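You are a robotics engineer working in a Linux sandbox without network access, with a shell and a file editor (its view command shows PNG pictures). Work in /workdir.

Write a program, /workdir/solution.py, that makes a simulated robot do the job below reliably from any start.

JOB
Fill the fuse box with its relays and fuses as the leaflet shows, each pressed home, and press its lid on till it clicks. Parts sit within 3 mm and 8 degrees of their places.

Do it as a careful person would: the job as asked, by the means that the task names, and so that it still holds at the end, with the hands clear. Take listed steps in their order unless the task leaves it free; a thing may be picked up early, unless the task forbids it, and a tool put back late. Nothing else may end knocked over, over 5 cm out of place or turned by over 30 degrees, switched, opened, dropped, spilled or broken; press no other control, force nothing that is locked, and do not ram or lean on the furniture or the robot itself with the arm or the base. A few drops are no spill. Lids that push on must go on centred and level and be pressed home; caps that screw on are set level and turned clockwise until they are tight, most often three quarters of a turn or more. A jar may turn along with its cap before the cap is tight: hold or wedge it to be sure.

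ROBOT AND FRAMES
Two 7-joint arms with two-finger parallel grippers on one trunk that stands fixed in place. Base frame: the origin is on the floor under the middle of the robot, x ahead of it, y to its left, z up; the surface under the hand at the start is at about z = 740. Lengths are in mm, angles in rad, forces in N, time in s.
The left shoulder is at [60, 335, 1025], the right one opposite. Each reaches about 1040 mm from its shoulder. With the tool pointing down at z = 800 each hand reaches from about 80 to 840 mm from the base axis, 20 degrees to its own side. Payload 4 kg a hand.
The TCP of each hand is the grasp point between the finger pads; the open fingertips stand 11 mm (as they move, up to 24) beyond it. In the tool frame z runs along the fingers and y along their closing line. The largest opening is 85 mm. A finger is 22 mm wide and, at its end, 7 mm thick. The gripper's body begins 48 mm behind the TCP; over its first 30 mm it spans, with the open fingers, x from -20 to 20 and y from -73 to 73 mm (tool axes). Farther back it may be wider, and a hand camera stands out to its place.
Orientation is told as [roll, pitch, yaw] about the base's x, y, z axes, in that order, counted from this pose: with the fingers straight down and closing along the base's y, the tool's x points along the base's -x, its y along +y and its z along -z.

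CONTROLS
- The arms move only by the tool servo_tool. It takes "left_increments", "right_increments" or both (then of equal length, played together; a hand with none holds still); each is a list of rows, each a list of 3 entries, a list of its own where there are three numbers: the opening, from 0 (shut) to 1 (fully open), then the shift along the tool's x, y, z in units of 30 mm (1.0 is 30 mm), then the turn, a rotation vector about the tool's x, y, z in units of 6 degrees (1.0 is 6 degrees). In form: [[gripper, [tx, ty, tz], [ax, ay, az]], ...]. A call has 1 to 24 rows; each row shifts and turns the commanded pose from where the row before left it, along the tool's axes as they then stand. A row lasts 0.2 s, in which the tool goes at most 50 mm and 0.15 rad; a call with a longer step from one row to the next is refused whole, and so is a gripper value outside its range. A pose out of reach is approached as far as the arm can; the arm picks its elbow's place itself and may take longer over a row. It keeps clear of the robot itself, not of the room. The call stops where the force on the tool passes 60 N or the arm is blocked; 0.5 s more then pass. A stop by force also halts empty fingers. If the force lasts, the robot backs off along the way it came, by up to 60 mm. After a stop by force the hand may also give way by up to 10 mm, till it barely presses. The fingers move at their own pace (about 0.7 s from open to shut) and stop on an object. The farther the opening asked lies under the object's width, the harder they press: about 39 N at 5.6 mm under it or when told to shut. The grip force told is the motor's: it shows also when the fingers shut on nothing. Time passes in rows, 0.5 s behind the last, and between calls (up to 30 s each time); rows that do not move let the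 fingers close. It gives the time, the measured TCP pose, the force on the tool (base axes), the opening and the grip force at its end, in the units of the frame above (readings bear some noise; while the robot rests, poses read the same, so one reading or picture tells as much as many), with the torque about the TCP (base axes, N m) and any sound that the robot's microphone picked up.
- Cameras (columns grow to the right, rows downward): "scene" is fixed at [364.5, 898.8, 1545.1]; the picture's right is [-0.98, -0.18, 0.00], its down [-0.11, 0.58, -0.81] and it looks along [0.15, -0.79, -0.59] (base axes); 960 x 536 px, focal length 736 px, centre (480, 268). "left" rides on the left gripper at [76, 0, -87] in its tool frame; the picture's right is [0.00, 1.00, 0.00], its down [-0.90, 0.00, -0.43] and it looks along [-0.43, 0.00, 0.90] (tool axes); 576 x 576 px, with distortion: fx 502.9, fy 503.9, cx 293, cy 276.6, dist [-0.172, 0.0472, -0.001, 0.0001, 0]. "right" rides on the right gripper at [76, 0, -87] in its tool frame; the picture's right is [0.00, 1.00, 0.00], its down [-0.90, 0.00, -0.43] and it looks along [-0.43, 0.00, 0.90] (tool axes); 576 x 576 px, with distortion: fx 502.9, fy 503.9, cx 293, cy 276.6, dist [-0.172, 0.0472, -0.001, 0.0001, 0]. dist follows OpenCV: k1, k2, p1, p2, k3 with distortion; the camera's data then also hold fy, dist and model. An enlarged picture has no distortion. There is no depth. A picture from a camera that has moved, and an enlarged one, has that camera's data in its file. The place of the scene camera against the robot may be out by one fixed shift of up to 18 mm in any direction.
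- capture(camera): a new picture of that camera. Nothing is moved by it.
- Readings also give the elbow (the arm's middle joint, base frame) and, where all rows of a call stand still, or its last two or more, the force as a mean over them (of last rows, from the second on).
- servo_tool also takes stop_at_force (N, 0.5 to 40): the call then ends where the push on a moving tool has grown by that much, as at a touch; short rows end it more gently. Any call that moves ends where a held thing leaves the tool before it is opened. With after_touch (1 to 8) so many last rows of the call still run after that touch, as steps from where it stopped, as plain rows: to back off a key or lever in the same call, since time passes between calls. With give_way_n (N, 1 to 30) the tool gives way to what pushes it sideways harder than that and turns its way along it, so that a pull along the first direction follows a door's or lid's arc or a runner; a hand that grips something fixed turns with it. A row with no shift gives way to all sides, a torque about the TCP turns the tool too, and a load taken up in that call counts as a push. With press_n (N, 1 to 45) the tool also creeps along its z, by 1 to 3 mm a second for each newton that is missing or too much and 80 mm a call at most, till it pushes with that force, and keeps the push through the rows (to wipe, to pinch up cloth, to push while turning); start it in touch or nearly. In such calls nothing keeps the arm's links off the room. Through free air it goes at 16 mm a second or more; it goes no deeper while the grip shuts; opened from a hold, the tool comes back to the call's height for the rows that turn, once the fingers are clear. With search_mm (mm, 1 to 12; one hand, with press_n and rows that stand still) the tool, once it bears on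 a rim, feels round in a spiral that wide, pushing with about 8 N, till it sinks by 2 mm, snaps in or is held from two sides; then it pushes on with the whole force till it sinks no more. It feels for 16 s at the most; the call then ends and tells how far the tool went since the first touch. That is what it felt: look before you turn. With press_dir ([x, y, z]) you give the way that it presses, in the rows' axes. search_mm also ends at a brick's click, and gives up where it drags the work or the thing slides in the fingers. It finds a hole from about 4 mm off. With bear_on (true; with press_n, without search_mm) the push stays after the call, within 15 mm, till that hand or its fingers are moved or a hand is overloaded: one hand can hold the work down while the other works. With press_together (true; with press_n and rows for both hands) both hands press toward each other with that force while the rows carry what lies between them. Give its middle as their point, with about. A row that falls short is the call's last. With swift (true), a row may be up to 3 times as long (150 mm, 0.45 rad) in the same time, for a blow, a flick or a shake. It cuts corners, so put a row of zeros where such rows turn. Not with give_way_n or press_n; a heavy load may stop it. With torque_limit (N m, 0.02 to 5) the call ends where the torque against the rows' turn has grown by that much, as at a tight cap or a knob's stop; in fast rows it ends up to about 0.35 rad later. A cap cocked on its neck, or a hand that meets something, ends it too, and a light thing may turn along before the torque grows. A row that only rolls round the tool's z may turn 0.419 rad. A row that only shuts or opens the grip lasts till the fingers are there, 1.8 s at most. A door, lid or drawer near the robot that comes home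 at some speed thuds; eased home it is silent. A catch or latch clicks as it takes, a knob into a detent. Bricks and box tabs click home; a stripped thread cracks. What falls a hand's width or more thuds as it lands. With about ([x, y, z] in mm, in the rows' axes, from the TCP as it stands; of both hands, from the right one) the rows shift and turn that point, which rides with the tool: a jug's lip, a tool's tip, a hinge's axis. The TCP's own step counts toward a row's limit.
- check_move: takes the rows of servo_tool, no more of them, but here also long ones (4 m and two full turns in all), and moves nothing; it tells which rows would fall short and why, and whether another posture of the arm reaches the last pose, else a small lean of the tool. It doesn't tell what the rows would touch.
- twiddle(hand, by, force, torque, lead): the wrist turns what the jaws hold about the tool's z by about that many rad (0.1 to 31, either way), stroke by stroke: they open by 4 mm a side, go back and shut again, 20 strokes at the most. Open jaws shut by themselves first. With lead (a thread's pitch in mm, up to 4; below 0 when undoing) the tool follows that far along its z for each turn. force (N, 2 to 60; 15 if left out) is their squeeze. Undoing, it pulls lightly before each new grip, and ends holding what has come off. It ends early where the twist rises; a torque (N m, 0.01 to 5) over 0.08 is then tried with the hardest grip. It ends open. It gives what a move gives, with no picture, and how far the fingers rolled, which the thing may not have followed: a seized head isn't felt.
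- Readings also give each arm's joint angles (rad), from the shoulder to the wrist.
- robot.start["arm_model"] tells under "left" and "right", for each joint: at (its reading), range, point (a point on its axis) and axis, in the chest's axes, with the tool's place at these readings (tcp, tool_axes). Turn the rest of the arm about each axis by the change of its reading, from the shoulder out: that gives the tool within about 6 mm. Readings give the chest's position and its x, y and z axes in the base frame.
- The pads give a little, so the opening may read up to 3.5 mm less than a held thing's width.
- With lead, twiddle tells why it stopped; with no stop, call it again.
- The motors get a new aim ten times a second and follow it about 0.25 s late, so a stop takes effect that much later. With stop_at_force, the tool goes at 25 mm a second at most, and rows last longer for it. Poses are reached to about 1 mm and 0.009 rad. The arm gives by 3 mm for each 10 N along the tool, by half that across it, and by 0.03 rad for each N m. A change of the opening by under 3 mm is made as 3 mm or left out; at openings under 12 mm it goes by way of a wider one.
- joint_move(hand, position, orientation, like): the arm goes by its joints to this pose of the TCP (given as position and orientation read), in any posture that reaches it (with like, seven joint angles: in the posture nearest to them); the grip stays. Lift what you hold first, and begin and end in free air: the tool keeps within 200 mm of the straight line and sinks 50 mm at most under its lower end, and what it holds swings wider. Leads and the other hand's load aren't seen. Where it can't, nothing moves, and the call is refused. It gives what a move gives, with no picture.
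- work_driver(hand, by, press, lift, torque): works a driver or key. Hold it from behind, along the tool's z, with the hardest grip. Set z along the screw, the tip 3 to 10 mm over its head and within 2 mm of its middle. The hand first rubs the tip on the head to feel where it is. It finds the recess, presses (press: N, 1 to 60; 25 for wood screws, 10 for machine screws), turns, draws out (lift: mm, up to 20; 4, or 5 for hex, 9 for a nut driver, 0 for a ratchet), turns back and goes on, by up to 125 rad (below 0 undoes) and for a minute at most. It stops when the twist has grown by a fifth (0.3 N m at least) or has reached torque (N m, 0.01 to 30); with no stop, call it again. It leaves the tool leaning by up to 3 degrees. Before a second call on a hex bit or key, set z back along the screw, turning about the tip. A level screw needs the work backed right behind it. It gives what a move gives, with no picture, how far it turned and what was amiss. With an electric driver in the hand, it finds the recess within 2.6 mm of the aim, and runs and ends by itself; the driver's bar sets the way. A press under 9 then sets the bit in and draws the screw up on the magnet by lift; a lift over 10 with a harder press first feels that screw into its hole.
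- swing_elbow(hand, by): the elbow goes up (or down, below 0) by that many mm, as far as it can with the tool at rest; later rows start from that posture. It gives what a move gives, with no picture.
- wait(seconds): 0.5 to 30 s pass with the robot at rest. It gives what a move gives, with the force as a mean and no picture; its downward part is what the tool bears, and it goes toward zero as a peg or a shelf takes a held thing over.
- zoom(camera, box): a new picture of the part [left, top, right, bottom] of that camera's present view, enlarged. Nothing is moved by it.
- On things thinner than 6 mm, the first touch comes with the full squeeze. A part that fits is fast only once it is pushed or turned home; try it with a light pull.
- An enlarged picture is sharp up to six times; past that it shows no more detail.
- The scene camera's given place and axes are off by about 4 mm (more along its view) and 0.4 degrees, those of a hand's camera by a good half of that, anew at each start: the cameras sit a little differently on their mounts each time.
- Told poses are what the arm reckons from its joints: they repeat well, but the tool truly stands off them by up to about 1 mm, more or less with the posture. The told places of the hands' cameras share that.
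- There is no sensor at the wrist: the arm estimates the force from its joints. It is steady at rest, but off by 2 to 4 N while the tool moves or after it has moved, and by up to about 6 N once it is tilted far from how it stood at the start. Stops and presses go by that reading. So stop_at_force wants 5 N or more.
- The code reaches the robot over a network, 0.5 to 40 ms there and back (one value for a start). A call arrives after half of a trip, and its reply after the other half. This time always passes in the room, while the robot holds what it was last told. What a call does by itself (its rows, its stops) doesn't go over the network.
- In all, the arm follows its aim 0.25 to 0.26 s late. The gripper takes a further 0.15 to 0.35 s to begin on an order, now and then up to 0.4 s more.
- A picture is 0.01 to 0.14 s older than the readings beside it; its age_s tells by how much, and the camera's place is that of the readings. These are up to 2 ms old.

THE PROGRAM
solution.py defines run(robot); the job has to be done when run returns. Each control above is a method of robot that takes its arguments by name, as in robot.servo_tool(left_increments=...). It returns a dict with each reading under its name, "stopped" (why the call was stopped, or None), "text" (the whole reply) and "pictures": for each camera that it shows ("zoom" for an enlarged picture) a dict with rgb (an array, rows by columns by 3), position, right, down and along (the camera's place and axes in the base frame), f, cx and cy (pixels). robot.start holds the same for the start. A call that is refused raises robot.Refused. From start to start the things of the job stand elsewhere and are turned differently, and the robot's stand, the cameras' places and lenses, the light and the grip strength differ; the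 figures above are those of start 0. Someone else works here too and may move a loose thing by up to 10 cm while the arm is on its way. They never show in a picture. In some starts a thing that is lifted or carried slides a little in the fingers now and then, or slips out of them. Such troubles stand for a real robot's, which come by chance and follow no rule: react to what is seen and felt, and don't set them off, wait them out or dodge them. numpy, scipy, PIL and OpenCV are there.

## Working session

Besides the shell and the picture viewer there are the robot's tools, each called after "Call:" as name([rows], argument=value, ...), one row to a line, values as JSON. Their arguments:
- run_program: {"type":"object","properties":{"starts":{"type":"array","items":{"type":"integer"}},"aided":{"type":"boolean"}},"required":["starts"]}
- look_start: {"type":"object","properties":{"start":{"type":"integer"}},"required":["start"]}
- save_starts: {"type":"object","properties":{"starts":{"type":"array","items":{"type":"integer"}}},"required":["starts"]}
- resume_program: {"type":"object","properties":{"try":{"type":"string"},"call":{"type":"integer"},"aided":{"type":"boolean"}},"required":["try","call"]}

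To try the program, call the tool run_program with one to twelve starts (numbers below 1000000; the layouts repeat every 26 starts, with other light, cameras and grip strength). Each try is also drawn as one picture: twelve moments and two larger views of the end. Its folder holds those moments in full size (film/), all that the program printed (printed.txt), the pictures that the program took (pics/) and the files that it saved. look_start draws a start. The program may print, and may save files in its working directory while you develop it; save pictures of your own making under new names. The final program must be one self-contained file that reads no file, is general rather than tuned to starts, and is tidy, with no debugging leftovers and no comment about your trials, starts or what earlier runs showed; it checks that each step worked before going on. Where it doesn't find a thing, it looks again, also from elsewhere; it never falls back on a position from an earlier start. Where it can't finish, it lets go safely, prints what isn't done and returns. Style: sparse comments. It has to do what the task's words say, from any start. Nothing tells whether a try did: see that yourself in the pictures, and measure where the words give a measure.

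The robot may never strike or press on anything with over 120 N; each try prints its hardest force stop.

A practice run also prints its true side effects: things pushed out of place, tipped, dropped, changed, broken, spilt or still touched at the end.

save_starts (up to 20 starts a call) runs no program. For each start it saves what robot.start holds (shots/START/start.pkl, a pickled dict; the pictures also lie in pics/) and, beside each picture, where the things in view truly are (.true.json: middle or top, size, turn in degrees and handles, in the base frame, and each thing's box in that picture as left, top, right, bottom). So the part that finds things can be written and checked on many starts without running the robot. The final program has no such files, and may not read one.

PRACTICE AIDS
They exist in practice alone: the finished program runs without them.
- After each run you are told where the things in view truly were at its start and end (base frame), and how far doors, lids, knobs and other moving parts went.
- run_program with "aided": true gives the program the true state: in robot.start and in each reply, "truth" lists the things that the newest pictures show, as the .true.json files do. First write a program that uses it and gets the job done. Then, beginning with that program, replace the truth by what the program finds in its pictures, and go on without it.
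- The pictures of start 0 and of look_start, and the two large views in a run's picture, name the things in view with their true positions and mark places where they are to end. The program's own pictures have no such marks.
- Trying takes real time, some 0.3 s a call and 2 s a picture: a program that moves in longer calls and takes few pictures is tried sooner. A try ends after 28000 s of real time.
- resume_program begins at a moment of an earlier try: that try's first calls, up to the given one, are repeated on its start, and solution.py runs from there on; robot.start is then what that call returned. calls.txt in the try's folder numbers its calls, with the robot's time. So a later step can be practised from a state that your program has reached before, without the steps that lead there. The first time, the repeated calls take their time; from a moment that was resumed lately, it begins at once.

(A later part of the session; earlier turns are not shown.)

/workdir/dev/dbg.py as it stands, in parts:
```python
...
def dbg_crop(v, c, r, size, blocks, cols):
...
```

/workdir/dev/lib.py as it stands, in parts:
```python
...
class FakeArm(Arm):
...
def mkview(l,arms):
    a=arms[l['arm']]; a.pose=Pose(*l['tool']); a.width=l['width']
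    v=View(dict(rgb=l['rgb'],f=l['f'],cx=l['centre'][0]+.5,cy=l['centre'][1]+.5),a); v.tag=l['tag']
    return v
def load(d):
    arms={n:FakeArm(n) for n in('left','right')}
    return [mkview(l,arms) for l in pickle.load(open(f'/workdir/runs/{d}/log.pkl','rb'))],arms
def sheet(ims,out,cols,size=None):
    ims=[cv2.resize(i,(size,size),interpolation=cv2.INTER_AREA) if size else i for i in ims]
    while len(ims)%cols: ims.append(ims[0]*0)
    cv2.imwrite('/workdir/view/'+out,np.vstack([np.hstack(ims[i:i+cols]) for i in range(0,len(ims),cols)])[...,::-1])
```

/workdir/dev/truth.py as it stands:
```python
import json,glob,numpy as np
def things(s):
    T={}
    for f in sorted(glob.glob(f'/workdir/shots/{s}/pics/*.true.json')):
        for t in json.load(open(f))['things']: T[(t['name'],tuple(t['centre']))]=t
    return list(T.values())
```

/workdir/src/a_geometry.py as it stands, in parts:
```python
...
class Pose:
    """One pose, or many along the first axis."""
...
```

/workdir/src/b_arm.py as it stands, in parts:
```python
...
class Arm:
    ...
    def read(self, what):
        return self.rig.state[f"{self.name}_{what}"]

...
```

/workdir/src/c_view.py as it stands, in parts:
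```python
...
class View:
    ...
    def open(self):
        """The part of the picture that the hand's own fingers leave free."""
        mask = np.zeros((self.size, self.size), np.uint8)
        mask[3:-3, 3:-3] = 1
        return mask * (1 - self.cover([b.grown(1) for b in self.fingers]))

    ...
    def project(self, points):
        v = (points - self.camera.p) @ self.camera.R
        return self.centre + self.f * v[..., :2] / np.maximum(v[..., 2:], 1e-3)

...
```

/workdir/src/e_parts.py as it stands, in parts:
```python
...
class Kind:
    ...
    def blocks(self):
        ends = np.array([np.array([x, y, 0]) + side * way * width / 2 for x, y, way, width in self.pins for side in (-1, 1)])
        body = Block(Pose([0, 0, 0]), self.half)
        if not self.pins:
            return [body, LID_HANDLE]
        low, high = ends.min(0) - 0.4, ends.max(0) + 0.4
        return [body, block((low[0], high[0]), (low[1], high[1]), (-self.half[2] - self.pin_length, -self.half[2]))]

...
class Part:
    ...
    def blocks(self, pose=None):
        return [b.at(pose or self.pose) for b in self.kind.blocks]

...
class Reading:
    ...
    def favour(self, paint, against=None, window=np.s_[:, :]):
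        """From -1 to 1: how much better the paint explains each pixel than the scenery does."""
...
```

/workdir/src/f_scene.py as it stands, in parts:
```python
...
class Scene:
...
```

```bash
cd /workdir; grep -hE "^[a-z]|touch|search|push" runs/019_start1/debug.txt | cut -c1-130 | sed -n 7,80p; grep -h "own shift" runs/019_start[01]/debug.txt | cut -c1-130| head -40
```

```text
black cube relay [793.42  93.43 753.75] t 73.4
cube relay [('black', [406.0, 24.0, 754.0], 0.74), ('black', [623.0, -61.0, 797.0], -0.17)]
  search black cube relay [406.39  24.05 753.86] 0.7433514726704674
   touch 11.9 of 11.0 [-0.5, -0.3, 4.8] [-0.53  1.72]
   search 5.4 [-1.0, 2.8, 5.3] [-0.93 -0.18] stopped in row 2 (right hand): it sank and bears again, or is held from two sides; th
   push -0.6 [-11.2, -5.7, 28.0] True None
dark green cube relay [779.26 219.22 757.76] t 259.7
grey cube relay [778.16 275.24 757.68] t 917.9
   touch 11.1 of 11.0 [-0.7, 0.8, 3.0] [0.12 1.44]
   search 4.2 [0.4, 0.5, 3.8] [-0.88 -1.46] stopped in row 2 (right hand): it sank and bears again, or is held from two sides; the
   push -1.3 [-11.2, -1.8, 27.0] True None
black cube relay [796.5    7.58 753.59] t 1027.5
   touch 10.3 of 11.0 [-0.9, -1.3, 2.6] [1.39 1.31]
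   search 3.4 [-1.3, -0.8, 2.9] [-0.91 -0.99] stopped in row 2 (right hand): it sank and bears again, or is held from two sides; t
   push -1.7 [-8.8, -2.4, 29.7] True None
blue slim relay [753.44 -50.68 755.24] t 1188.7
slim relay [('blue', [339.0, 25.0, 748.0], 0.75)]
  search blue slim relay [339.24  25.5  748.4 ] 0.7454242013263168
   touch 4.9 of 11.0 [0.0, -0.9, 4.2] [ 0.21 -0.43]
   push -0.9 [-5.2, -5.8, 27.1] True None
brown slim relay [655.3  115.72 777.44] t 1299.4
   touch 6.5 of 11.0 [-3.0, -1.5, 8.2] [-0.48  0.38]
   push -4.2 [-8.8, -1.2, 34.1] True None
orange large fuse [541.87 215.85 751.35] t 1333.7
   touch 6.8 of 17.299999999999997 [-0.2, -0.6, 3.4] [-0.61  0.67]
   push -0.7 [-3.9, -4.6, 30.7] True None
red large fuse [682.96 286.4  745.24] t 1398.0
   touch 5.8 of 17.299999999999997 [1.2, -0.7, 4.3] [-0.42  0.49]
   push -0.9 [-6.3, -3.5, 32.0] True None
green large fuse [654.13 195.64 774.88] t 1708.4
   touch 9.2 of 17.299999999999997 [2.4, -1.4, 1.6] [-2.82 -0.03]
   push 1.9 [-2.5, 4.5, 26.2] True None
blue small fuse [498.2  186.77 742.84] t 1744.2
   touch 1.5 of 9.4 [-0.8, 0.8, 8.1] [-1.42 -0.04]
   push -4.2 [-6.4, -4.8, 30.4] True None
yellow small fuse [528.34  -9.67 742.79] t 1844.2
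white small fuse [516.32 122.96 742.5 ] t 2239.2
small fuse [('white', [381.0, -4.0, 743.0], 0.79), ('white', [413.0, 59.0, 750.0], 0.01)]
  search white small fuse [381.16  -3.6  743.24] 0.7946782096957961
   touch 2.8 of 9.4 [3.2, 0.9, 3.7] [-1.28 -2.69]
   push -2.8 [-4.0, -6.0, 30.3] False None
small fuse [('white', [560.0, -51.0, 751.0], 0.55), ('white', [590.0, -88.0, 790.0], 0.08)]
  search white small fuse [559.64 -50.71 751.05] 0.5477783957553983
   touch 4.2 of 9.4 [1.7, 0.1, 5.0] [0.17 0.09]
   push -2.5 [-6.5, -3.5, 32.3] True None
blue small fuse [530.86 146.1  742.79] t 2604.1
   touch 3.9 of 9.4 [-1.9, 3.3, 9.3] [-0.31  0.46]
   push -5.4 [-4.6, -2.9, 33.1] True None
red small fuse [552.88 161.08 750.89] t 2675.0
   touch 5.6 of 9.4 [0.9, -0.9, 2.6] [-0.65 -0.24]
   push -1.9 [-7.0, -2.1, 29.4] True None
red small fuse [645.5   36.56 750.83] t 2782.3
   touch 4.9 of 9.4 [-1.6, 0.3, 1.8] [-0.79 -0.23]
   push -1.7 [-6.1, -3.6, 26.5] True None
purple small fuse [629.74 278.98 743.2 ] t 2868.3
   #2 own shift [ 0.44 -0.39  1.19] turn [-0.03  0.21 -1.67] flip 0 match 0.61 lead 0.100
   #5 own shift [-0.12  0.02  0.91] turn [-0.45  0.59 -0.31] flip 0 match 0.83 lead 0.100
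   #8 own shift [-0.26 -0.4   0.24] turn [ 1.54 -0.17  0.59] flip 0 match 0.42 lead 0.100
   #10 own shift [-0.27 -0.14 -0.02] turn [ 0.12  0.16 -0.16] flip 0 match 0.29 lead 0.100
   #38 own shift [-0.34  0.06  0.44] turn [-1.05 -1.25 -0.35] flip 0 match 0.80 lead 0.100
   #40 own shift [0. 0. 0.] turn [0. 0. 0.] flip 0 match 0.00 lead 0.000
   #45 own shift [0. 0. 0.] turn [0. 0. 0.] flip 0 match 0.00 lead 0.000
   #59 own shift [0. 0. 0.] turn [0. 0. 0.] flip 0 match 0.00 lead 0.000
   #66 own shift [ 0.91 -0.04  0.77] turn [-0.38  7.27 -0.02] flip 0 match 0.87 lead 0.100
   #73 own shift [0. 0. 0.] turn [0. 0. 0.] flip 0 match 0.00 lead 0.000
   #4 own shift [-0.05 -0.11  0.73] turn [1.07 0.71 0.11] flip 0 match 0.74 lead 0.100
   #33 own shift [-0.2  -0.44  0.09] turn [ 1.16  1.55 -0.12] flip 0 match 0.64 lead 0.100
   #39 own shift [ 0.32 -0.32 -0.69] turn [ 1.02 -0.36  0.66] flip 0 match 0.44 lead 0.100
   #43 own shift [ 0.14  0.03 -0.38] turn [ 0.28 -1.15  0.09] flip 0 match 0.37 lead 0.100
   #45 own shift [0. 0. 0.] turn [0. 0. 0.] flip 0 match 0.00 lead 0.000
   #48 own shift [0. 0. 0.] turn [0. 0. 0.] flip 0 match 0.00 lead 0.000
   #65 own shift [0. 0. 0.] turn [0. 0. 0.] flip 0 match 0.00 lead 0.000
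   #67 own shift [0. 0. 0.] turn [0. 0. 0.] flip 0 match 0.00 lead 0.000
   #72 own shift [0. 0. 0.] turn [0. 0. 0.] flip 0 match 0.00 lead 0.000
   #100 own shift [0. 0. 0.] turn [0. 0. 0.] flip 0 match 0.00 lead 0.000
   #110 own shift [0. 0. 0.] turn [0. 0. 0.] flip 0 match 0.00 lead 0.000
   #113 own shift [0. 0. 0.] turn [0. 0. 0.] flip 0 match 0.00 lead 0.000
   #117 own shift [0. 0. 0.] turn [0. 0. 0.] flip 0 match 0.00 lead 0.000
   #121 own shift [0. 0. 0.] turn [0. 0. 0.] flip 0 match 0.00 lead 0.000
```

```bash
cd /workdir; ls runs/019_start1; cat > dev/snap.py <<'E'
exec(open('/workdir/dev/lib.py').read())
def snaps(run): return pickle.load(open(f'/workdir/runs/{run}/snaps.pkl','rb'))
up=lambda P:P and Pose(*P)
_SC={}
def restore(run,sn):
    files=sorted(glob.glob(f'/workdir/runs/{run}/pics/*_zoom.png'),key=lambda f:int(f.split('/')[-1].split('_')[0]))
    arms={n:FakeArm(n) for n in('left','right')}
    for n,(m,c) in sn['arms'].items(): arms[n].mount_error,arms[n].cast=m,c
    vs=[mkview(dict(m,rgb=cv2.imread(files[m['n']])[...,::-1].copy(),tag=''),arms) for m in sn['views']]
    if run not in _SC: _SC.clear(); _SC[run]=Scene(up(sn['kit']))
    sc=_SC[run]; sc.box=up(sn['box']); sc.leaflet=up(sn['leaflet'])
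    for p,P in zip(sc.parts+[sc.lid],sn['poses']): p.pose=up(P)
    part=(sc.parts+[sc.lid])[sn['part']]; part.lead=sn['lead']
    return sc,part,vs
E
cat > /tmp/t.py <<'E'
exec(open('/workdir/dev/snap.py').read())
ims=[]
for run in ('019_start1','019_start0','019_start4'):
  for k,sn in enumerate(snaps(run)):
    if sn['tag']=='own' and sn['part']>5 and len(ims)<18:
        sc,part,vs=restore(run,sn); ims.append(dbg_crop(vs[0],sn['pose'][0],part.kind.radius+12,260,part.blocks(up(sn['pose']))[:0],[(255,0,255)]))
sheet(ims,'a.png',6)
E
python /tmp/t.py
```

```text
calls.txt
crops0.jpg
crops1.jpg
crops2.jpg
crops3.jpg
crops4.jpg
crops5.jpg
debug.txt
film
film.png
pics
printed.txt
snaps.pkl
solution.py
```

View /workdir/view/a.png

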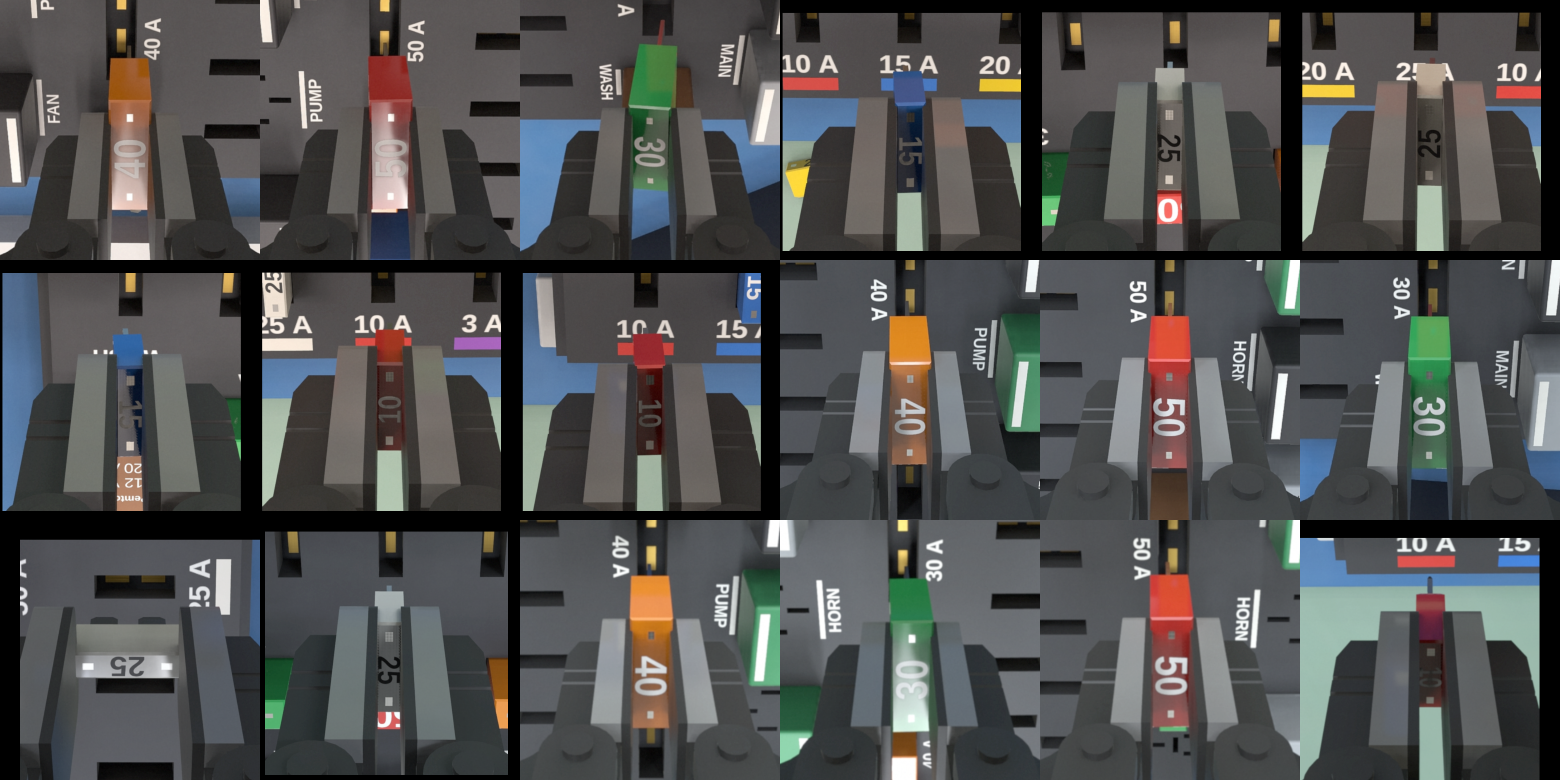

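View /workdir/runs/019_start1/crops4.jpg

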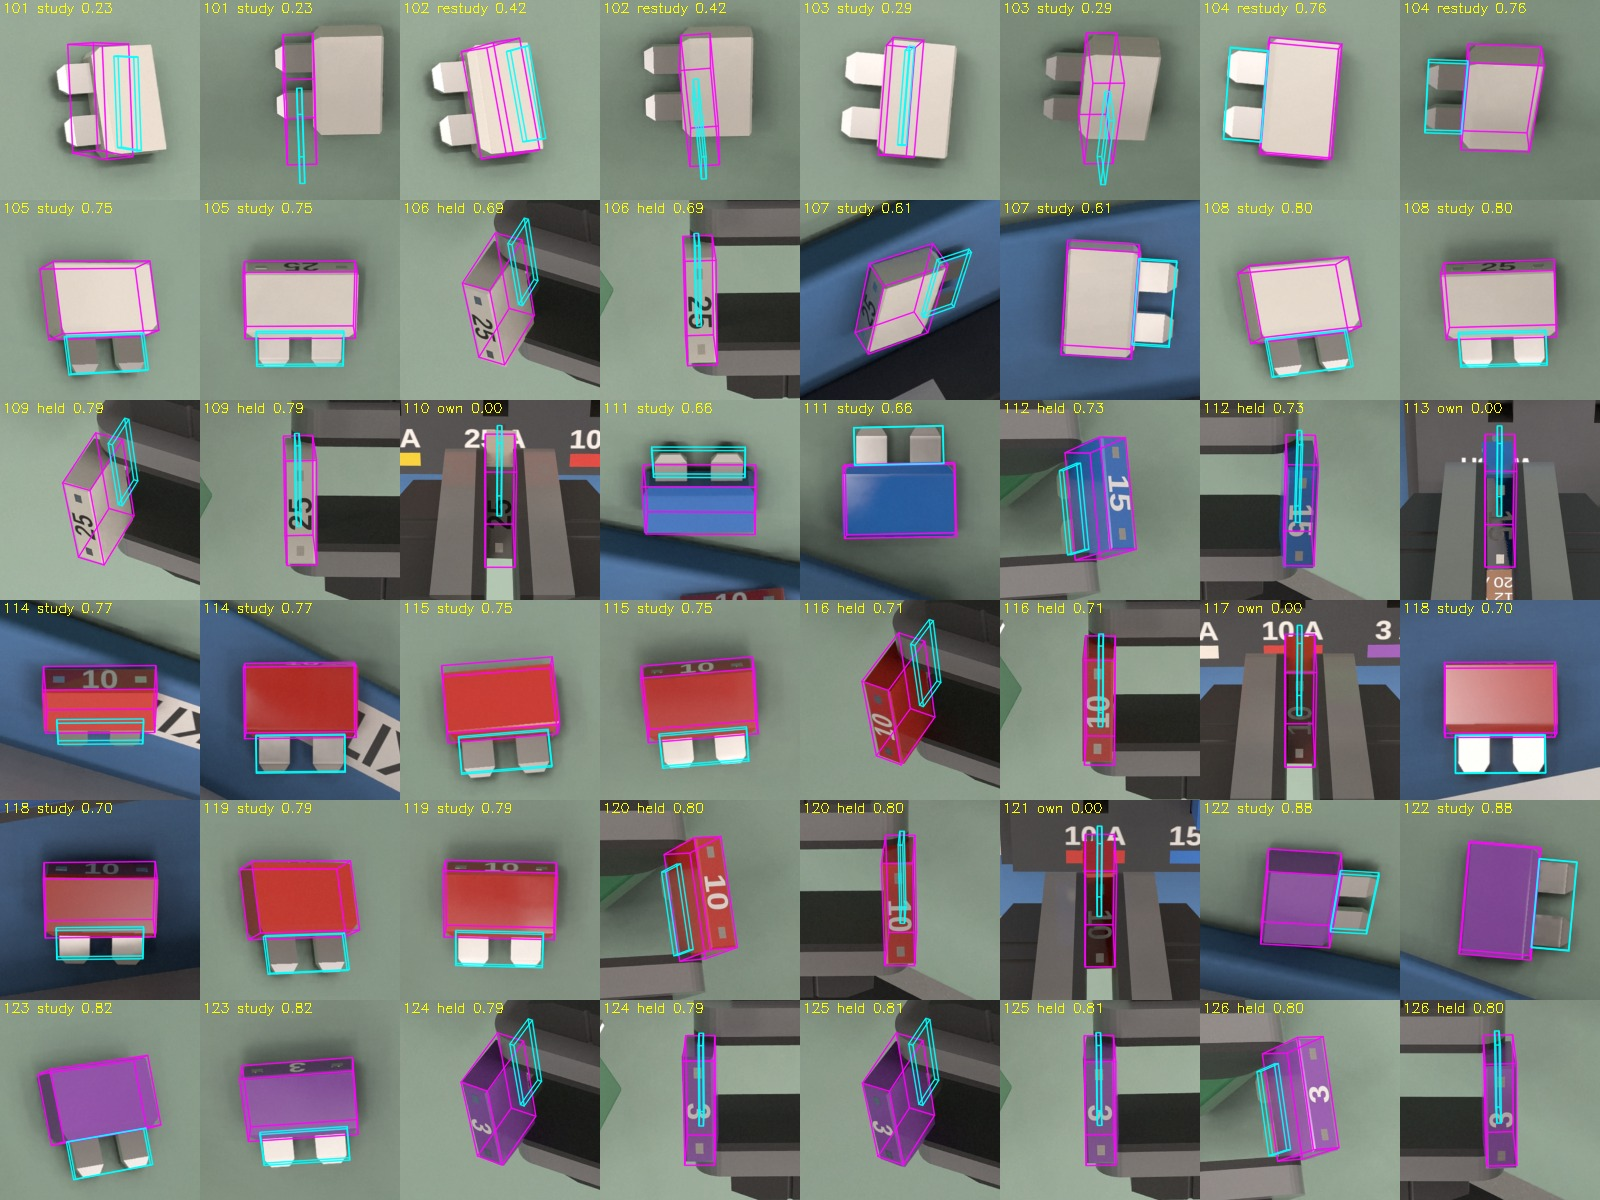

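```bash
cd /workdir; cat > /tmp/t.py <<'E'
exec(open('/workdir/dev/snap.py').read())
ims=[]; run='019_start1'; S=snaps(run)
for k in (101,103,105):
    sn=S[k]; sc,part,vs=restore(run,sn); Rd=sc.read(vs,part)
    for r in Rd:
        m=r.favour('white'); ims+= [r.view.rgb, np.dstack([np.clip(-m,0,1)*255,np.clip(m,0,1)*255,m*0]).astype(np.uint8)]
        c=r.view.project(up(S[104 if k<105 else k]['pose']).p).astype(int); print(k,r.rgb[c[1],c[0]],r.view.rgb[c[1],c[0]],np.median(r.rgb.reshape(-1,3),0),r.view.arm.cast)
    print(up(sn['guess']).p,up(sn['guess']).R[:,1],up(sn['pose']).p)
sheet(ims,'a.png',4,300)
E
python /tmp/t.py; grep -n -B3 -A6 "#101 " runs/019_start1/debug.txt | cut -c1-180
```

```text
101 [1.44 1.43 1.35] [233 219 201] [0.83 1.   0.89] [1.06 1.   0.97]
101 [1.44 1.4  1.33] [182 169 155] [0.8  0.98 0.86] [1.06 1.   0.97]
[337.49   1.09 754.42] [0.   1.   0.01] [335.95  -0.5  749.44]
103 [1.43 1.42 1.36] [222 210 195] [0.83 0.99 0.89] [1.05 1.   0.97]
103 [1.47 1.45 1.37] [181 169 156] [0.82 1.   0.88] [1.05 1.   0.97]
[335.73  -5.85 748.28] [ 0.11 -0.99  0.04] [334.52  -6.19 745.7 ]
105 [1.48 1.46 1.39] [228 214 199] [0.82 1.   0.89] [1.05 1.   0.97]
105 [1.45 1.43 1.36] [205 192 178] [0.82 0.99 0.88] [1.05 1.   0.97]
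[334.98  -9.27 743.51] [ 0.03 -0.    1.  ] [335.53  -8.81 742.94]
493-  TROUBLE Trouble('the white small fuse did not go in') 2368.5
494-  costs [6.  0.4 4. ]
495-  put down [339.34  -0.17 776.88] 77.0
496:   #101 study shift [-1.54 -1.59 -4.98] turn [ -0.29 -14.39   2.42] flip 180 match 0.23 lead 0.004
497-   #102 restudy shift [-1.76 -6.94 -6.15] turn [-2.77 -5.4   6.59] flip 180 match 0.42 lead 0.007
498-  pick right 3.5  w 5.1 bite 6.4 spare 5.5 tilt 5.0
499-   grasp short 2.3 F [-0.3, 0.6, 3.2] [-0.5, 0.8, 3.2] width 0.0 of 5.1
500-   grasp failed short 2.3 F [-0.3, 0.6, 3.2] None
501-  TROUBLE Trouble('the fingers did not close on the white small fuse') 2396.6
502-   #103 study shift [-1.21 -0.34 -2.58] turn [ 5.11  2.88 -4.03] flip 179 match 0.29 lead 0.025
```

View /workdir/view/a.png

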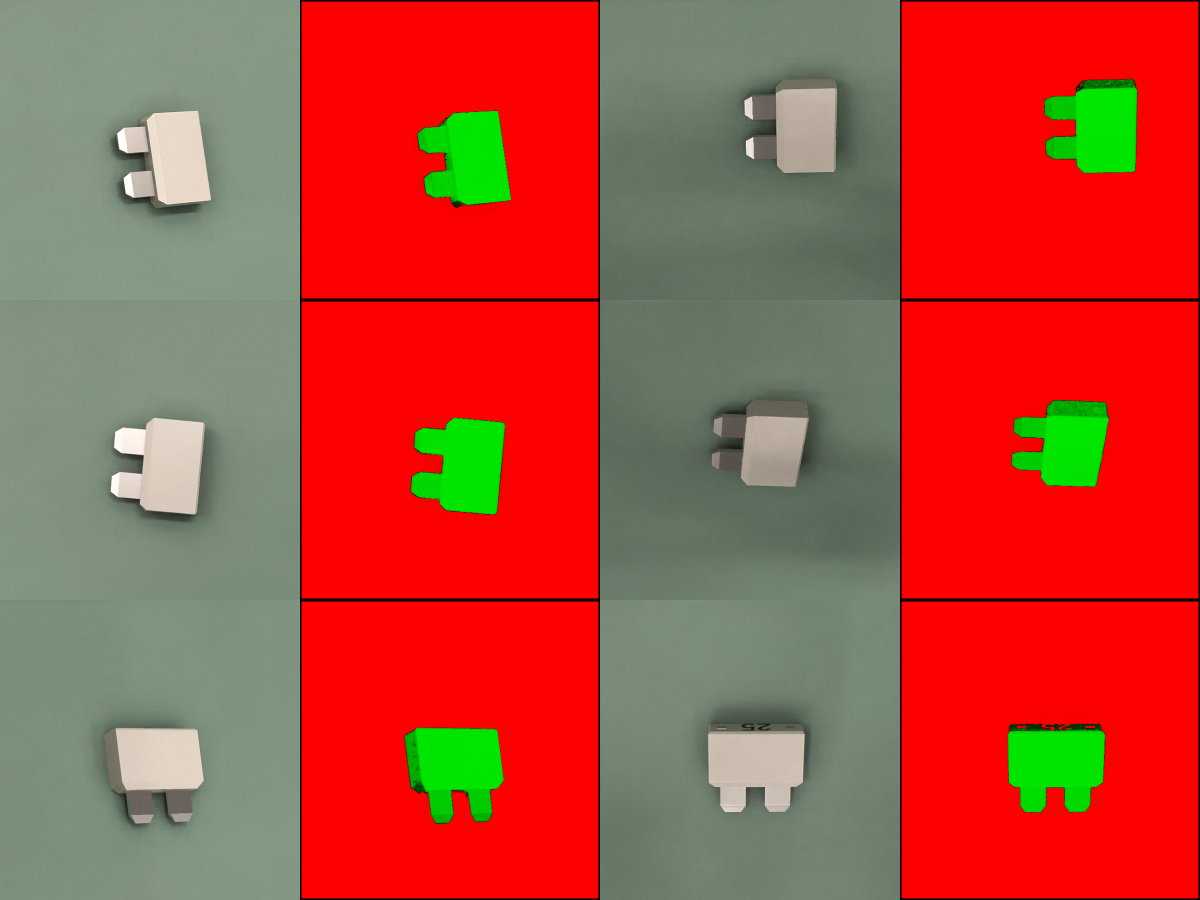

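```bash
cd /workdir; ls; wc -l src/*.py dev/*.py; cat dev/mk.sh; cat dev/dbg.py dev/main.py
```

```text
dev
pics
runs
shots
solution.py
src
start0
tools_sheet.py
view
   144 src/a_geometry.py
   158 src/b_arm.py
   111 src/c_view.py
   130 src/d_box.py
   306 src/e_parts.py
   248 src/f_scene.py
   228 src/g_plan.py
   451 src/h_job.py
    57 dev/ba0.py
    76 dev/base0.py
    59 dev/base1.py
    48 dev/cal.py
    36 dev/dbg.py
    20 dev/e1.py
    11 dev/e10.py
    16 dev/e2.py
    21 dev/e3.py
    27 dev/e4.py
    31 dev/e5.py
    21 dev/e6.py
    14 dev/e7.py
    33 dev/e8.py
    44 dev/e9.py
    25 dev/lib.py
    17 dev/main.py
    35 dev/p1.py
    32 dev/q1.py
    16 dev/q2.py
     8 dev/q3.py
    36 dev/s1.py
    10 dev/sheet.py
    14 dev/snap.py
    35 dev/stub.py
     6 dev/truth.py
  2524 total
cd /workdir; cat src/*.py dev/dbg.py dev/main.py > solution.py; python -c "import ast;ast.parse(open('solution.py').read())"; python -m pyflakes solution.py 2>/dev/null | head


import pickle, time, sys
np.set_printoptions(precision=2, suppress=True, linewidth=220, legacy='1.25')
OUT = None
def DEBUG(*a):
    print(*a, file=OUT or sys.stdout, flush=True)
SNAPS, CROPS, JOB = [], [], None
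EDGES = [(i, j) for i in range(8) for j in range(i) if bin(i ^ j).count('1') == 1]
def dbg_crop(v, c, r, size, blocks, cols):
    px = v.project(c); k = size / (2 * r * v.scale(c)); off = (px + .5) * k - size / 2
    src = cv2.GaussianBlur(v.rgb, (0, 0), 0.4 / k) if k < .7 else v.rgb
    im = cv2.warpAffine(src, np.array([[k, 0, k * .5 - .5 - off[0]], [0, k, k * .5 - .5 - off[1]]]), (size, size))
    im = ((im / 255) ** 0.8 * 255).astype(np.uint8)
    for b, col in zip(blocks, cols):
        q = (v.project(b.corners()) + .5) * k - .5 - off
        for i, j in EDGES: cv2.line(im, tuple((q[i] * 16).astype(int)), tuple((q[j] * 16).astype(int)), col, 1, cv2.LINE_AA, 4)
    return im
def SHOW(tag, readings, part, guess, pose, match, lead):
    R = min((pose.R @ t for t in part.kind.likenesses), key=lambda R: degrees_between(R, guess.R))
    ref = JOB.holder.pose.R if JOB and JOB.holder else np.eye(3)
    DEBUG(f"   #{len(SNAPS)} {tag} shift", (pose.p - guess.p) @ ref, "turn", np.degrees(turn_of(R @ guess.R.T)) @ ref, "flip", int(degrees_between(R, pose.R)), f"match {match:.2f} lead {lead:.3f}")
    pk = lambda P: P and (P.p, P.R)
    sc = JOB.scene
    SNAPS.append(dict(tag=tag, part=(sc.parts + [sc.lid]).index(part), guess=pk(guess), pose=pk(pose), lead=part.lead, kit=pk(sc.kit), box=pk(sc.box), leaflet=pk(sc.leaflet),
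        poses=[pk(p.pose) for p in sc.parts + [sc.lid]], holder=JOB.holder and (JOB.holder.name, pk(JOB.holder.pose), JOB.holder.width),
        arms={a.name: (a.mount_error, a.cast) for a in JOB.arms}, views=[r.view.meta for r in readings]))
    for r in readings:
        blocks = part.blocks(pose)[:1] + ([slab(*part.kind.mark, part.kind.half[2]).at(pose)] if part.kind.mark else [part.blocks(pose)[1]])
        im = dbg_crop(r.view, pose.p, part.kind.radius * 1.15 + part.kind.pin_length * .6, 200, blocks, [(255, 0, 255), (0, 255, 255)])
        cv2.putText(im, f"{len(SNAPS)-1} {tag} {match:.2f}", (2, 12), 0, .45, (255, 255, 0), 1); CROPS.append(im)
def dbg_save():
    pickle.dump(SNAPS, open('snaps.pkl', 'wb'))
    for n in range(0, len(CROPS), 48):
        ims = CROPS[n:n + 48]; ims = ims + [ims[0] * 0] * (-len(ims) % 8)
        cv2.imwrite(f'crops{n // 48}.jpg', np.vstack([np.hstack(ims[i:i + 8]) for i in range(0, len(ims), 8)])[..., ::-1], [1, 92])


_look, _init, _run, ZOOMS = Arm.look, Job.__init__, run, [0]
def look(self, *a):
    v = _look(self, *a); v.meta = dict(n=ZOOMS[0], arm=self.name, f=v.f, centre=v.centre, tool=(v.tool.p, v.tool.R), width=self.width); ZOOMS[0] += 1
    return v
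Arm.look = look
def init(self, robot):
    global JOB; _init(self, robot); JOB = self
Job.__init__ = init
def run(robot):
    global OUT; OUT = open('debug.txt', 'w')
    import traceback
    try: _run(robot)
    except Exception: DEBUG(traceback.format_exc()); print('CRASH')
    DEBUG('END', JOB.rig.state['time'], 'cpu', time.process_time())
    dbg_save()
```

```bash
cd /workdir; cat src/a_geometry.py src/b_arm.py
```

```text
"""Fills the fuse box with its relays and fuses and presses its lid on."""
import copy
import itertools
from dataclasses import dataclass, field
from functools import cache, cached_property, partial

import cv2
import numpy as np
from scipy import ndimage
from scipy.spatial.transform import Rotation

X, Y, Z = np.eye(3)


# ---------------------------------------------------------------- geometry

def unit(v):
    v = np.asarray(v, float)
    return v / np.maximum(np.linalg.norm(v, axis=-1, keepdims=True), 1e-12)


def turn(vector):
    return Rotation.from_rotvec(vector).as_matrix()


def spin(axis, degrees):
    return turn(np.multiply.outer(np.radians(degrees), axis))


def turn_of(R):
    return Rotation.from_matrix(R).as_rotvec()


def angle(a, b):
    return np.degrees(np.arccos(np.clip(np.sum(unit(a) * unit(b), -1), -1, 1)))


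def swing(a, b):
    """The least rotation that takes direction a to direction b."""
    return turn(unit(np.cross(a, b)) * np.radians(angle(a, b))[..., None])


def frame(z, x):
    z = unit(z)
    y = unit(np.cross(z, x))
    return np.stack([np.cross(y, z), y, z], -1)


@dataclass(eq=False)
class Pose:
    """One pose, or many along the first axis."""
    p: np.ndarray
    R: np.ndarray = field(default_factory=lambda: np.eye(3))

    def __post_init__(self):
        many = np.broadcast_shapes(np.shape(self.p)[:-1], np.shape(self.R)[:-2])
        self.p, self.R = np.zeros((*many, 3)) + self.p, np.zeros((*many, 3, 3)) + self.R

    def __call__(self, points):
        return np.asarray(points, float) @ self.R.T + self.p

    def __matmul__(self, other):
        return Pose(np.einsum("...ij,...j", self.R, other.p) + self.p, self.R @ other.R)

    def __add__(self, shift):
        return Pose(self.p + shift, self.R)

    def __getitem__(self, which):
        return Pose(self.p[which], self.R[which])

    def inverse(self):
        return Pose(-np.einsum("...ji,...j", self.R, self.p), np.swapaxes(self.R, -1, -2))

    def back(self, distance):
        return self + self.R[..., 2] * -distance

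    def nudged(self, step):
        return Pose(self.p + step[:3], turn(step[3:]) @ self.R)

    def turned(self, R, centre):
        return Pose(centre, R) @ (self + -centre)


def stack(poses):
    return Pose([pose.p for pose in poses], [pose.R for pose in poses])


def degrees_between(R, other):
    return np.degrees(np.arccos(np.clip((np.sum(R * other, (-1, -2)) - 1) / 2, -1, 1)))


DOWN = np.diag([-1.0, 1.0, -1.0])
CORNERS = np.array(list(itertools.product((-1.0, 1.0), repeat=3)))


@dataclass
class Block:
    pose: Pose
    half: np.ndarray

    def corners(self):
        return self.pose(CORNERS * self.half)

    def at(self, pose):
        return Block(pose @ self.pose, self.half)

    def grown(self, margin):
        return Block(self.pose, self.half + margin)

    def distance(self, points):
        over = np.abs((points - self.pose.p) @ self.pose.R) - self.half
        return np.linalg.norm(np.maximum(over, 0), axis=-1) + np.minimum(over.max(-1), 0)

    def hit(self, origin, rays):
        """How far along each ray the block begins; infinite where the ray misses it."""
        start, enter, leave = (origin - self.pose.p) @ self.pose.R, -np.inf, np.inf
        for k in range(3):
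            slope = rays @ self.pose.R[:, k] + 1e-12
            a, b = (-self.half[k] - start[k]) / slope, (self.half[k] - start[k]) / slope
            enter, leave = np.maximum(enter, np.minimum(a, b)), np.minimum(leave, np.maximum(a, b))
        return np.where((enter < leave) & (leave > 0), enter, np.inf)


def block(x, y, z):
    limits = np.array([x, y, z], float)
    return Block(Pose(limits.mean(1)), np.abs(limits[:, 1] - limits[:, 0]) / 2)


def hidden(origin, points, blocks, slack=0.5):
    far = np.linalg.norm(points - origin, axis=-1)
    rays = (points - origin) / far[..., None]
    return np.any([b.hit(origin, rays) < far - slack for b in blocks] + [far < 0], 0)


def gap(first, second, poses):
    """At least how far apart two sets of upright blocks are, with the second set at each of these poses."""
    own = np.swapaxes(poses.R, 1, 2)
    axes = np.concatenate([0 * own + np.eye(3), own, np.cross(np.eye(3)[:, None], own[:, None]).reshape(-1, 9, 3)], 1)
    axes = unit(axes + 1e-7)
    (middle, radius), (other, reach) = (
        [(along @ np.array([b.pose.p for b in blocks]).T + shift).astype(np.float32),
         (np.abs(along) @ np.array([b.half for b in blocks]).T).astype(np.float32)]
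        for blocks, along, shift in ((first, axes, 0), (second, axes @ poses.R, axes @ poses.p[..., None])))
    return (np.abs(middle[..., None] - other[:, :, None]) - radius[..., None] - reach[:, :, None]).max(1).min((1, 2))


# ---------------------------------------------------------------- arms

UPPER_ARM, FOREARM, HAND = 420.8, 314.3, 309.4
CAMERA = Pose([76, 0, -87], frame([-0.43, 0, 0.903], Y))


class Trouble(Exception):
    """A step did not work."""


class Lost(Trouble):
    """A part is not where it was."""


class Stuck(Trouble):
    """The fingers cannot get at a part."""


def tip_reach(opening):
    return np.sqrt(57.15 ** 2 - (opening / 2 - 5.5) ** 2) - 33.15


def fingers(opening):
    """Pad, backing, knuckle and link of each finger, in the tool frame."""
    tip, gap = tip_reach(opening), opening / 2
    shapes = [(11, gap, gap + 7.5, tip - 37.5, tip), (7.5, gap + 7.5, gap + 14.5, tip - 40, tip - 6),
              (15, gap, gap + 34, tip - 60, tip - 41), (18, max(gap - 14, 0), 73, -80, tip - 50)]
    return [block((-x, x), (side * y0, side * y1), (z0, z1)) for x, y0, y1, z0, z1 in shapes for side in (-1, 1)]


HAND_BODY = [block((-20, 20), (-43, 43), (-100, -48)), block((-46, 46), (-46, 46), (-310, -100)),
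             block((20, 100), (-21, 21), (-118, -82)), block((-56, -20), (-22, 22), (-122, -82)),
             block((35, 83), (-48, 48), (-172, -134))]


class Arm:
    def __init__(self, rig, name):
        self.rig, self.name = rig, name
        self.side = 1 if name == "left" else -1
        self.shoulder = np.array([60.0, 335.0 * self.side, 1025.0])
        self.aim = self.pose
        self.opening = 85.0
        self.mount_error, self.cast = np.zeros(6), np.ones(3, np.float32)

    def read(self, what):
        return self.rig.state[f"{self.name}_{what}"]

    @property
    def pose(self):
        return Pose(self.read("position"), Rotation.from_euler("xyz", self.read("orientation")).as_matrix() @ DOWN)

    @property
    def width(self):
        return self.read("width")

    def hand(self):
        return fingers(self.width) + HAND_BODY

    def posture(self, p, R):
        """Shoulder to wrist distance, wrist bend and wrist roll at these poses."""
        z = R[..., 2]
        line = p - HAND * z - self.shoulder
        span, along = np.linalg.norm(line, axis=-1), unit(line)
        foot = np.minimum((UPPER_ARM ** 2 - FOREARM ** 2 + span ** 2) / (2 * span), UPPER_ARM - 1)
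        out = unit(np.cross(np.cross(along, [0, 0.6 * self.side, 1]), along))
        forearm = line - along * foot[..., None] - out * np.sqrt(UPPER_ARM ** 2 - foot ** 2)[..., None]
        hinge = unit(np.cross(forearm, z))
        roll = np.arctan2(-np.sum(hinge * R[..., 0], -1), -np.sum(hinge * R[..., 1], -1))
        return span, angle(forearm, z), roll

    def strain(self, p, R):
        """0 for an easy pose, 1 and more for one out of reach."""
        span, bend, roll = self.posture(p, R)
        return np.clip(np.max([(span - 690) / 36, (330 - span) / 60, (bend - 98) / 14, (30 - bend) / 18,
                               (np.abs(roll) - 2.5) / 0.45], 0), 0, None)

    def within_reach(self, pose):
        wrist = pose.back(HAND).p - self.shoulder
        return pose + unit(wrist * [1, 1, 0]) * min(712 - np.linalg.norm(wrist), 0)

    def line(self, start, goal, step):
        """Poses from start to goal, rolling the way round that the wrist allows."""
        lean = turn_of(swing(start.R[:, 2], goal.R[:, 2]))
        roll = turn_of((turn(lean) @ start.R).T @ goal.R)[2]

        def between(t):
            return start.p + np.outer(t, goal.p - start.p), turn(np.outer(t, lean)) @ start.R @ turn(np.outer(t * roll, Z))

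        wrist = np.unwrap(self.posture(*between(np.linspace(0, 1, 30)))[2])
        if start is self.aim:
            wrist += 2 * np.pi * np.round((self.side * self.read("joint angles")[6] - wrist[0]) / (2 * np.pi))
        if abs(wrist[-1]) > np.pi + 0.1:
            roll -= 2 * np.pi * np.sign(wrist[-1])
        count = int(max(np.linalg.norm(goal.p - start.p) / step, np.hypot(np.linalg.norm(lean), roll) / 0.14)) + 1
        return [Pose(p, R) for p, R in zip(*between(np.arange(1, count + 1) / count))]

    def route(self, goals, step=45):
        poses = [self.aim]
        for goal in goals:
            poses += self.line(poses[-1], goal, step)
        return poses[1:]

    def rows(self, poses):
        steps = [a.inverse() @ b for a, b in zip([self.aim] + poses, poses)]
        return [[float(self.opening / 85), (s.p / 30).tolist(), (turn_of(s.R) / np.radians(6)).tolist()] for s in steps]

    def move(self, *goals, step=45, **options):
        return self.rig.play({self: self.route(goals, step)}, **options)

    def swing_to(self, pose):
        try:
            self.rig.state = self.rig.robot.joint_move(hand=self.name, position=pose.p.tolist(),
                                                       orientation=Rotation.from_matrix(pose.R @ DOWN).as_euler("xyz").tolist())
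        except self.rig.robot.Refused:
            return False
        self.aim = self.pose
        return True

    def grip(self, opening):
        self.opening = opening
        return self.rig.play({self: [self.aim]})

    def look(self, point=None, radius=None):
        """A picture from this hand's camera, enlarged about a point if one is given."""
        box = [0, 0, 576, 576]
        if point is not None:
            v = (self.pose @ CAMERA).inverse()(point)
            xy = v[:2] / v[2]
            half = np.clip(503 * radius / v[2], 48, 288)
            centre = np.clip([293, 277] + 503 * xy * (1 - 0.16 * xy @ xy), half, 576 - half)
            box = [*(centre - half), *(centre + half)]
        reply = self.rig.robot.zoom(camera=self.name, box=[float(b) for b in box])
        return View(reply["pictures"]["zoom"], self)


class Rig:
    def __init__(self, robot):
        self.robot, self.state = robot, robot.start
        self.left, self.right = Arm(self, "left"), Arm(self, "right")
        self.heard = False

    def play(self, routes, settle=0, **options):
        """Runs the hands along their routes together; tells whether they got to the end."""
        count = max(map(len, routes.values())) + settle
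        routes = {arm: route + route[-1:] * (count - len(route)) for arm, route in routes.items()}
        for first in range(0, count, 24):
            parts = {arm: route[first:first + 24] for arm, route in routes.items()}
            self.state = self.robot.servo_tool(**{f"{arm.name}_increments": arm.rows(part) for arm, part in parts.items()},
                                               **options)
            self.heard |= any(sound in str(self.state.get("heard")) for sound in ("snap", "click"))
            stopped = bool(self.state["stopped"]) or any("out of reach" in key for key in self.state)
            for arm, part in parts.items():
                arm.aim = arm.pose if stopped else part[-1]
            if stopped:
                return False
        return True
```

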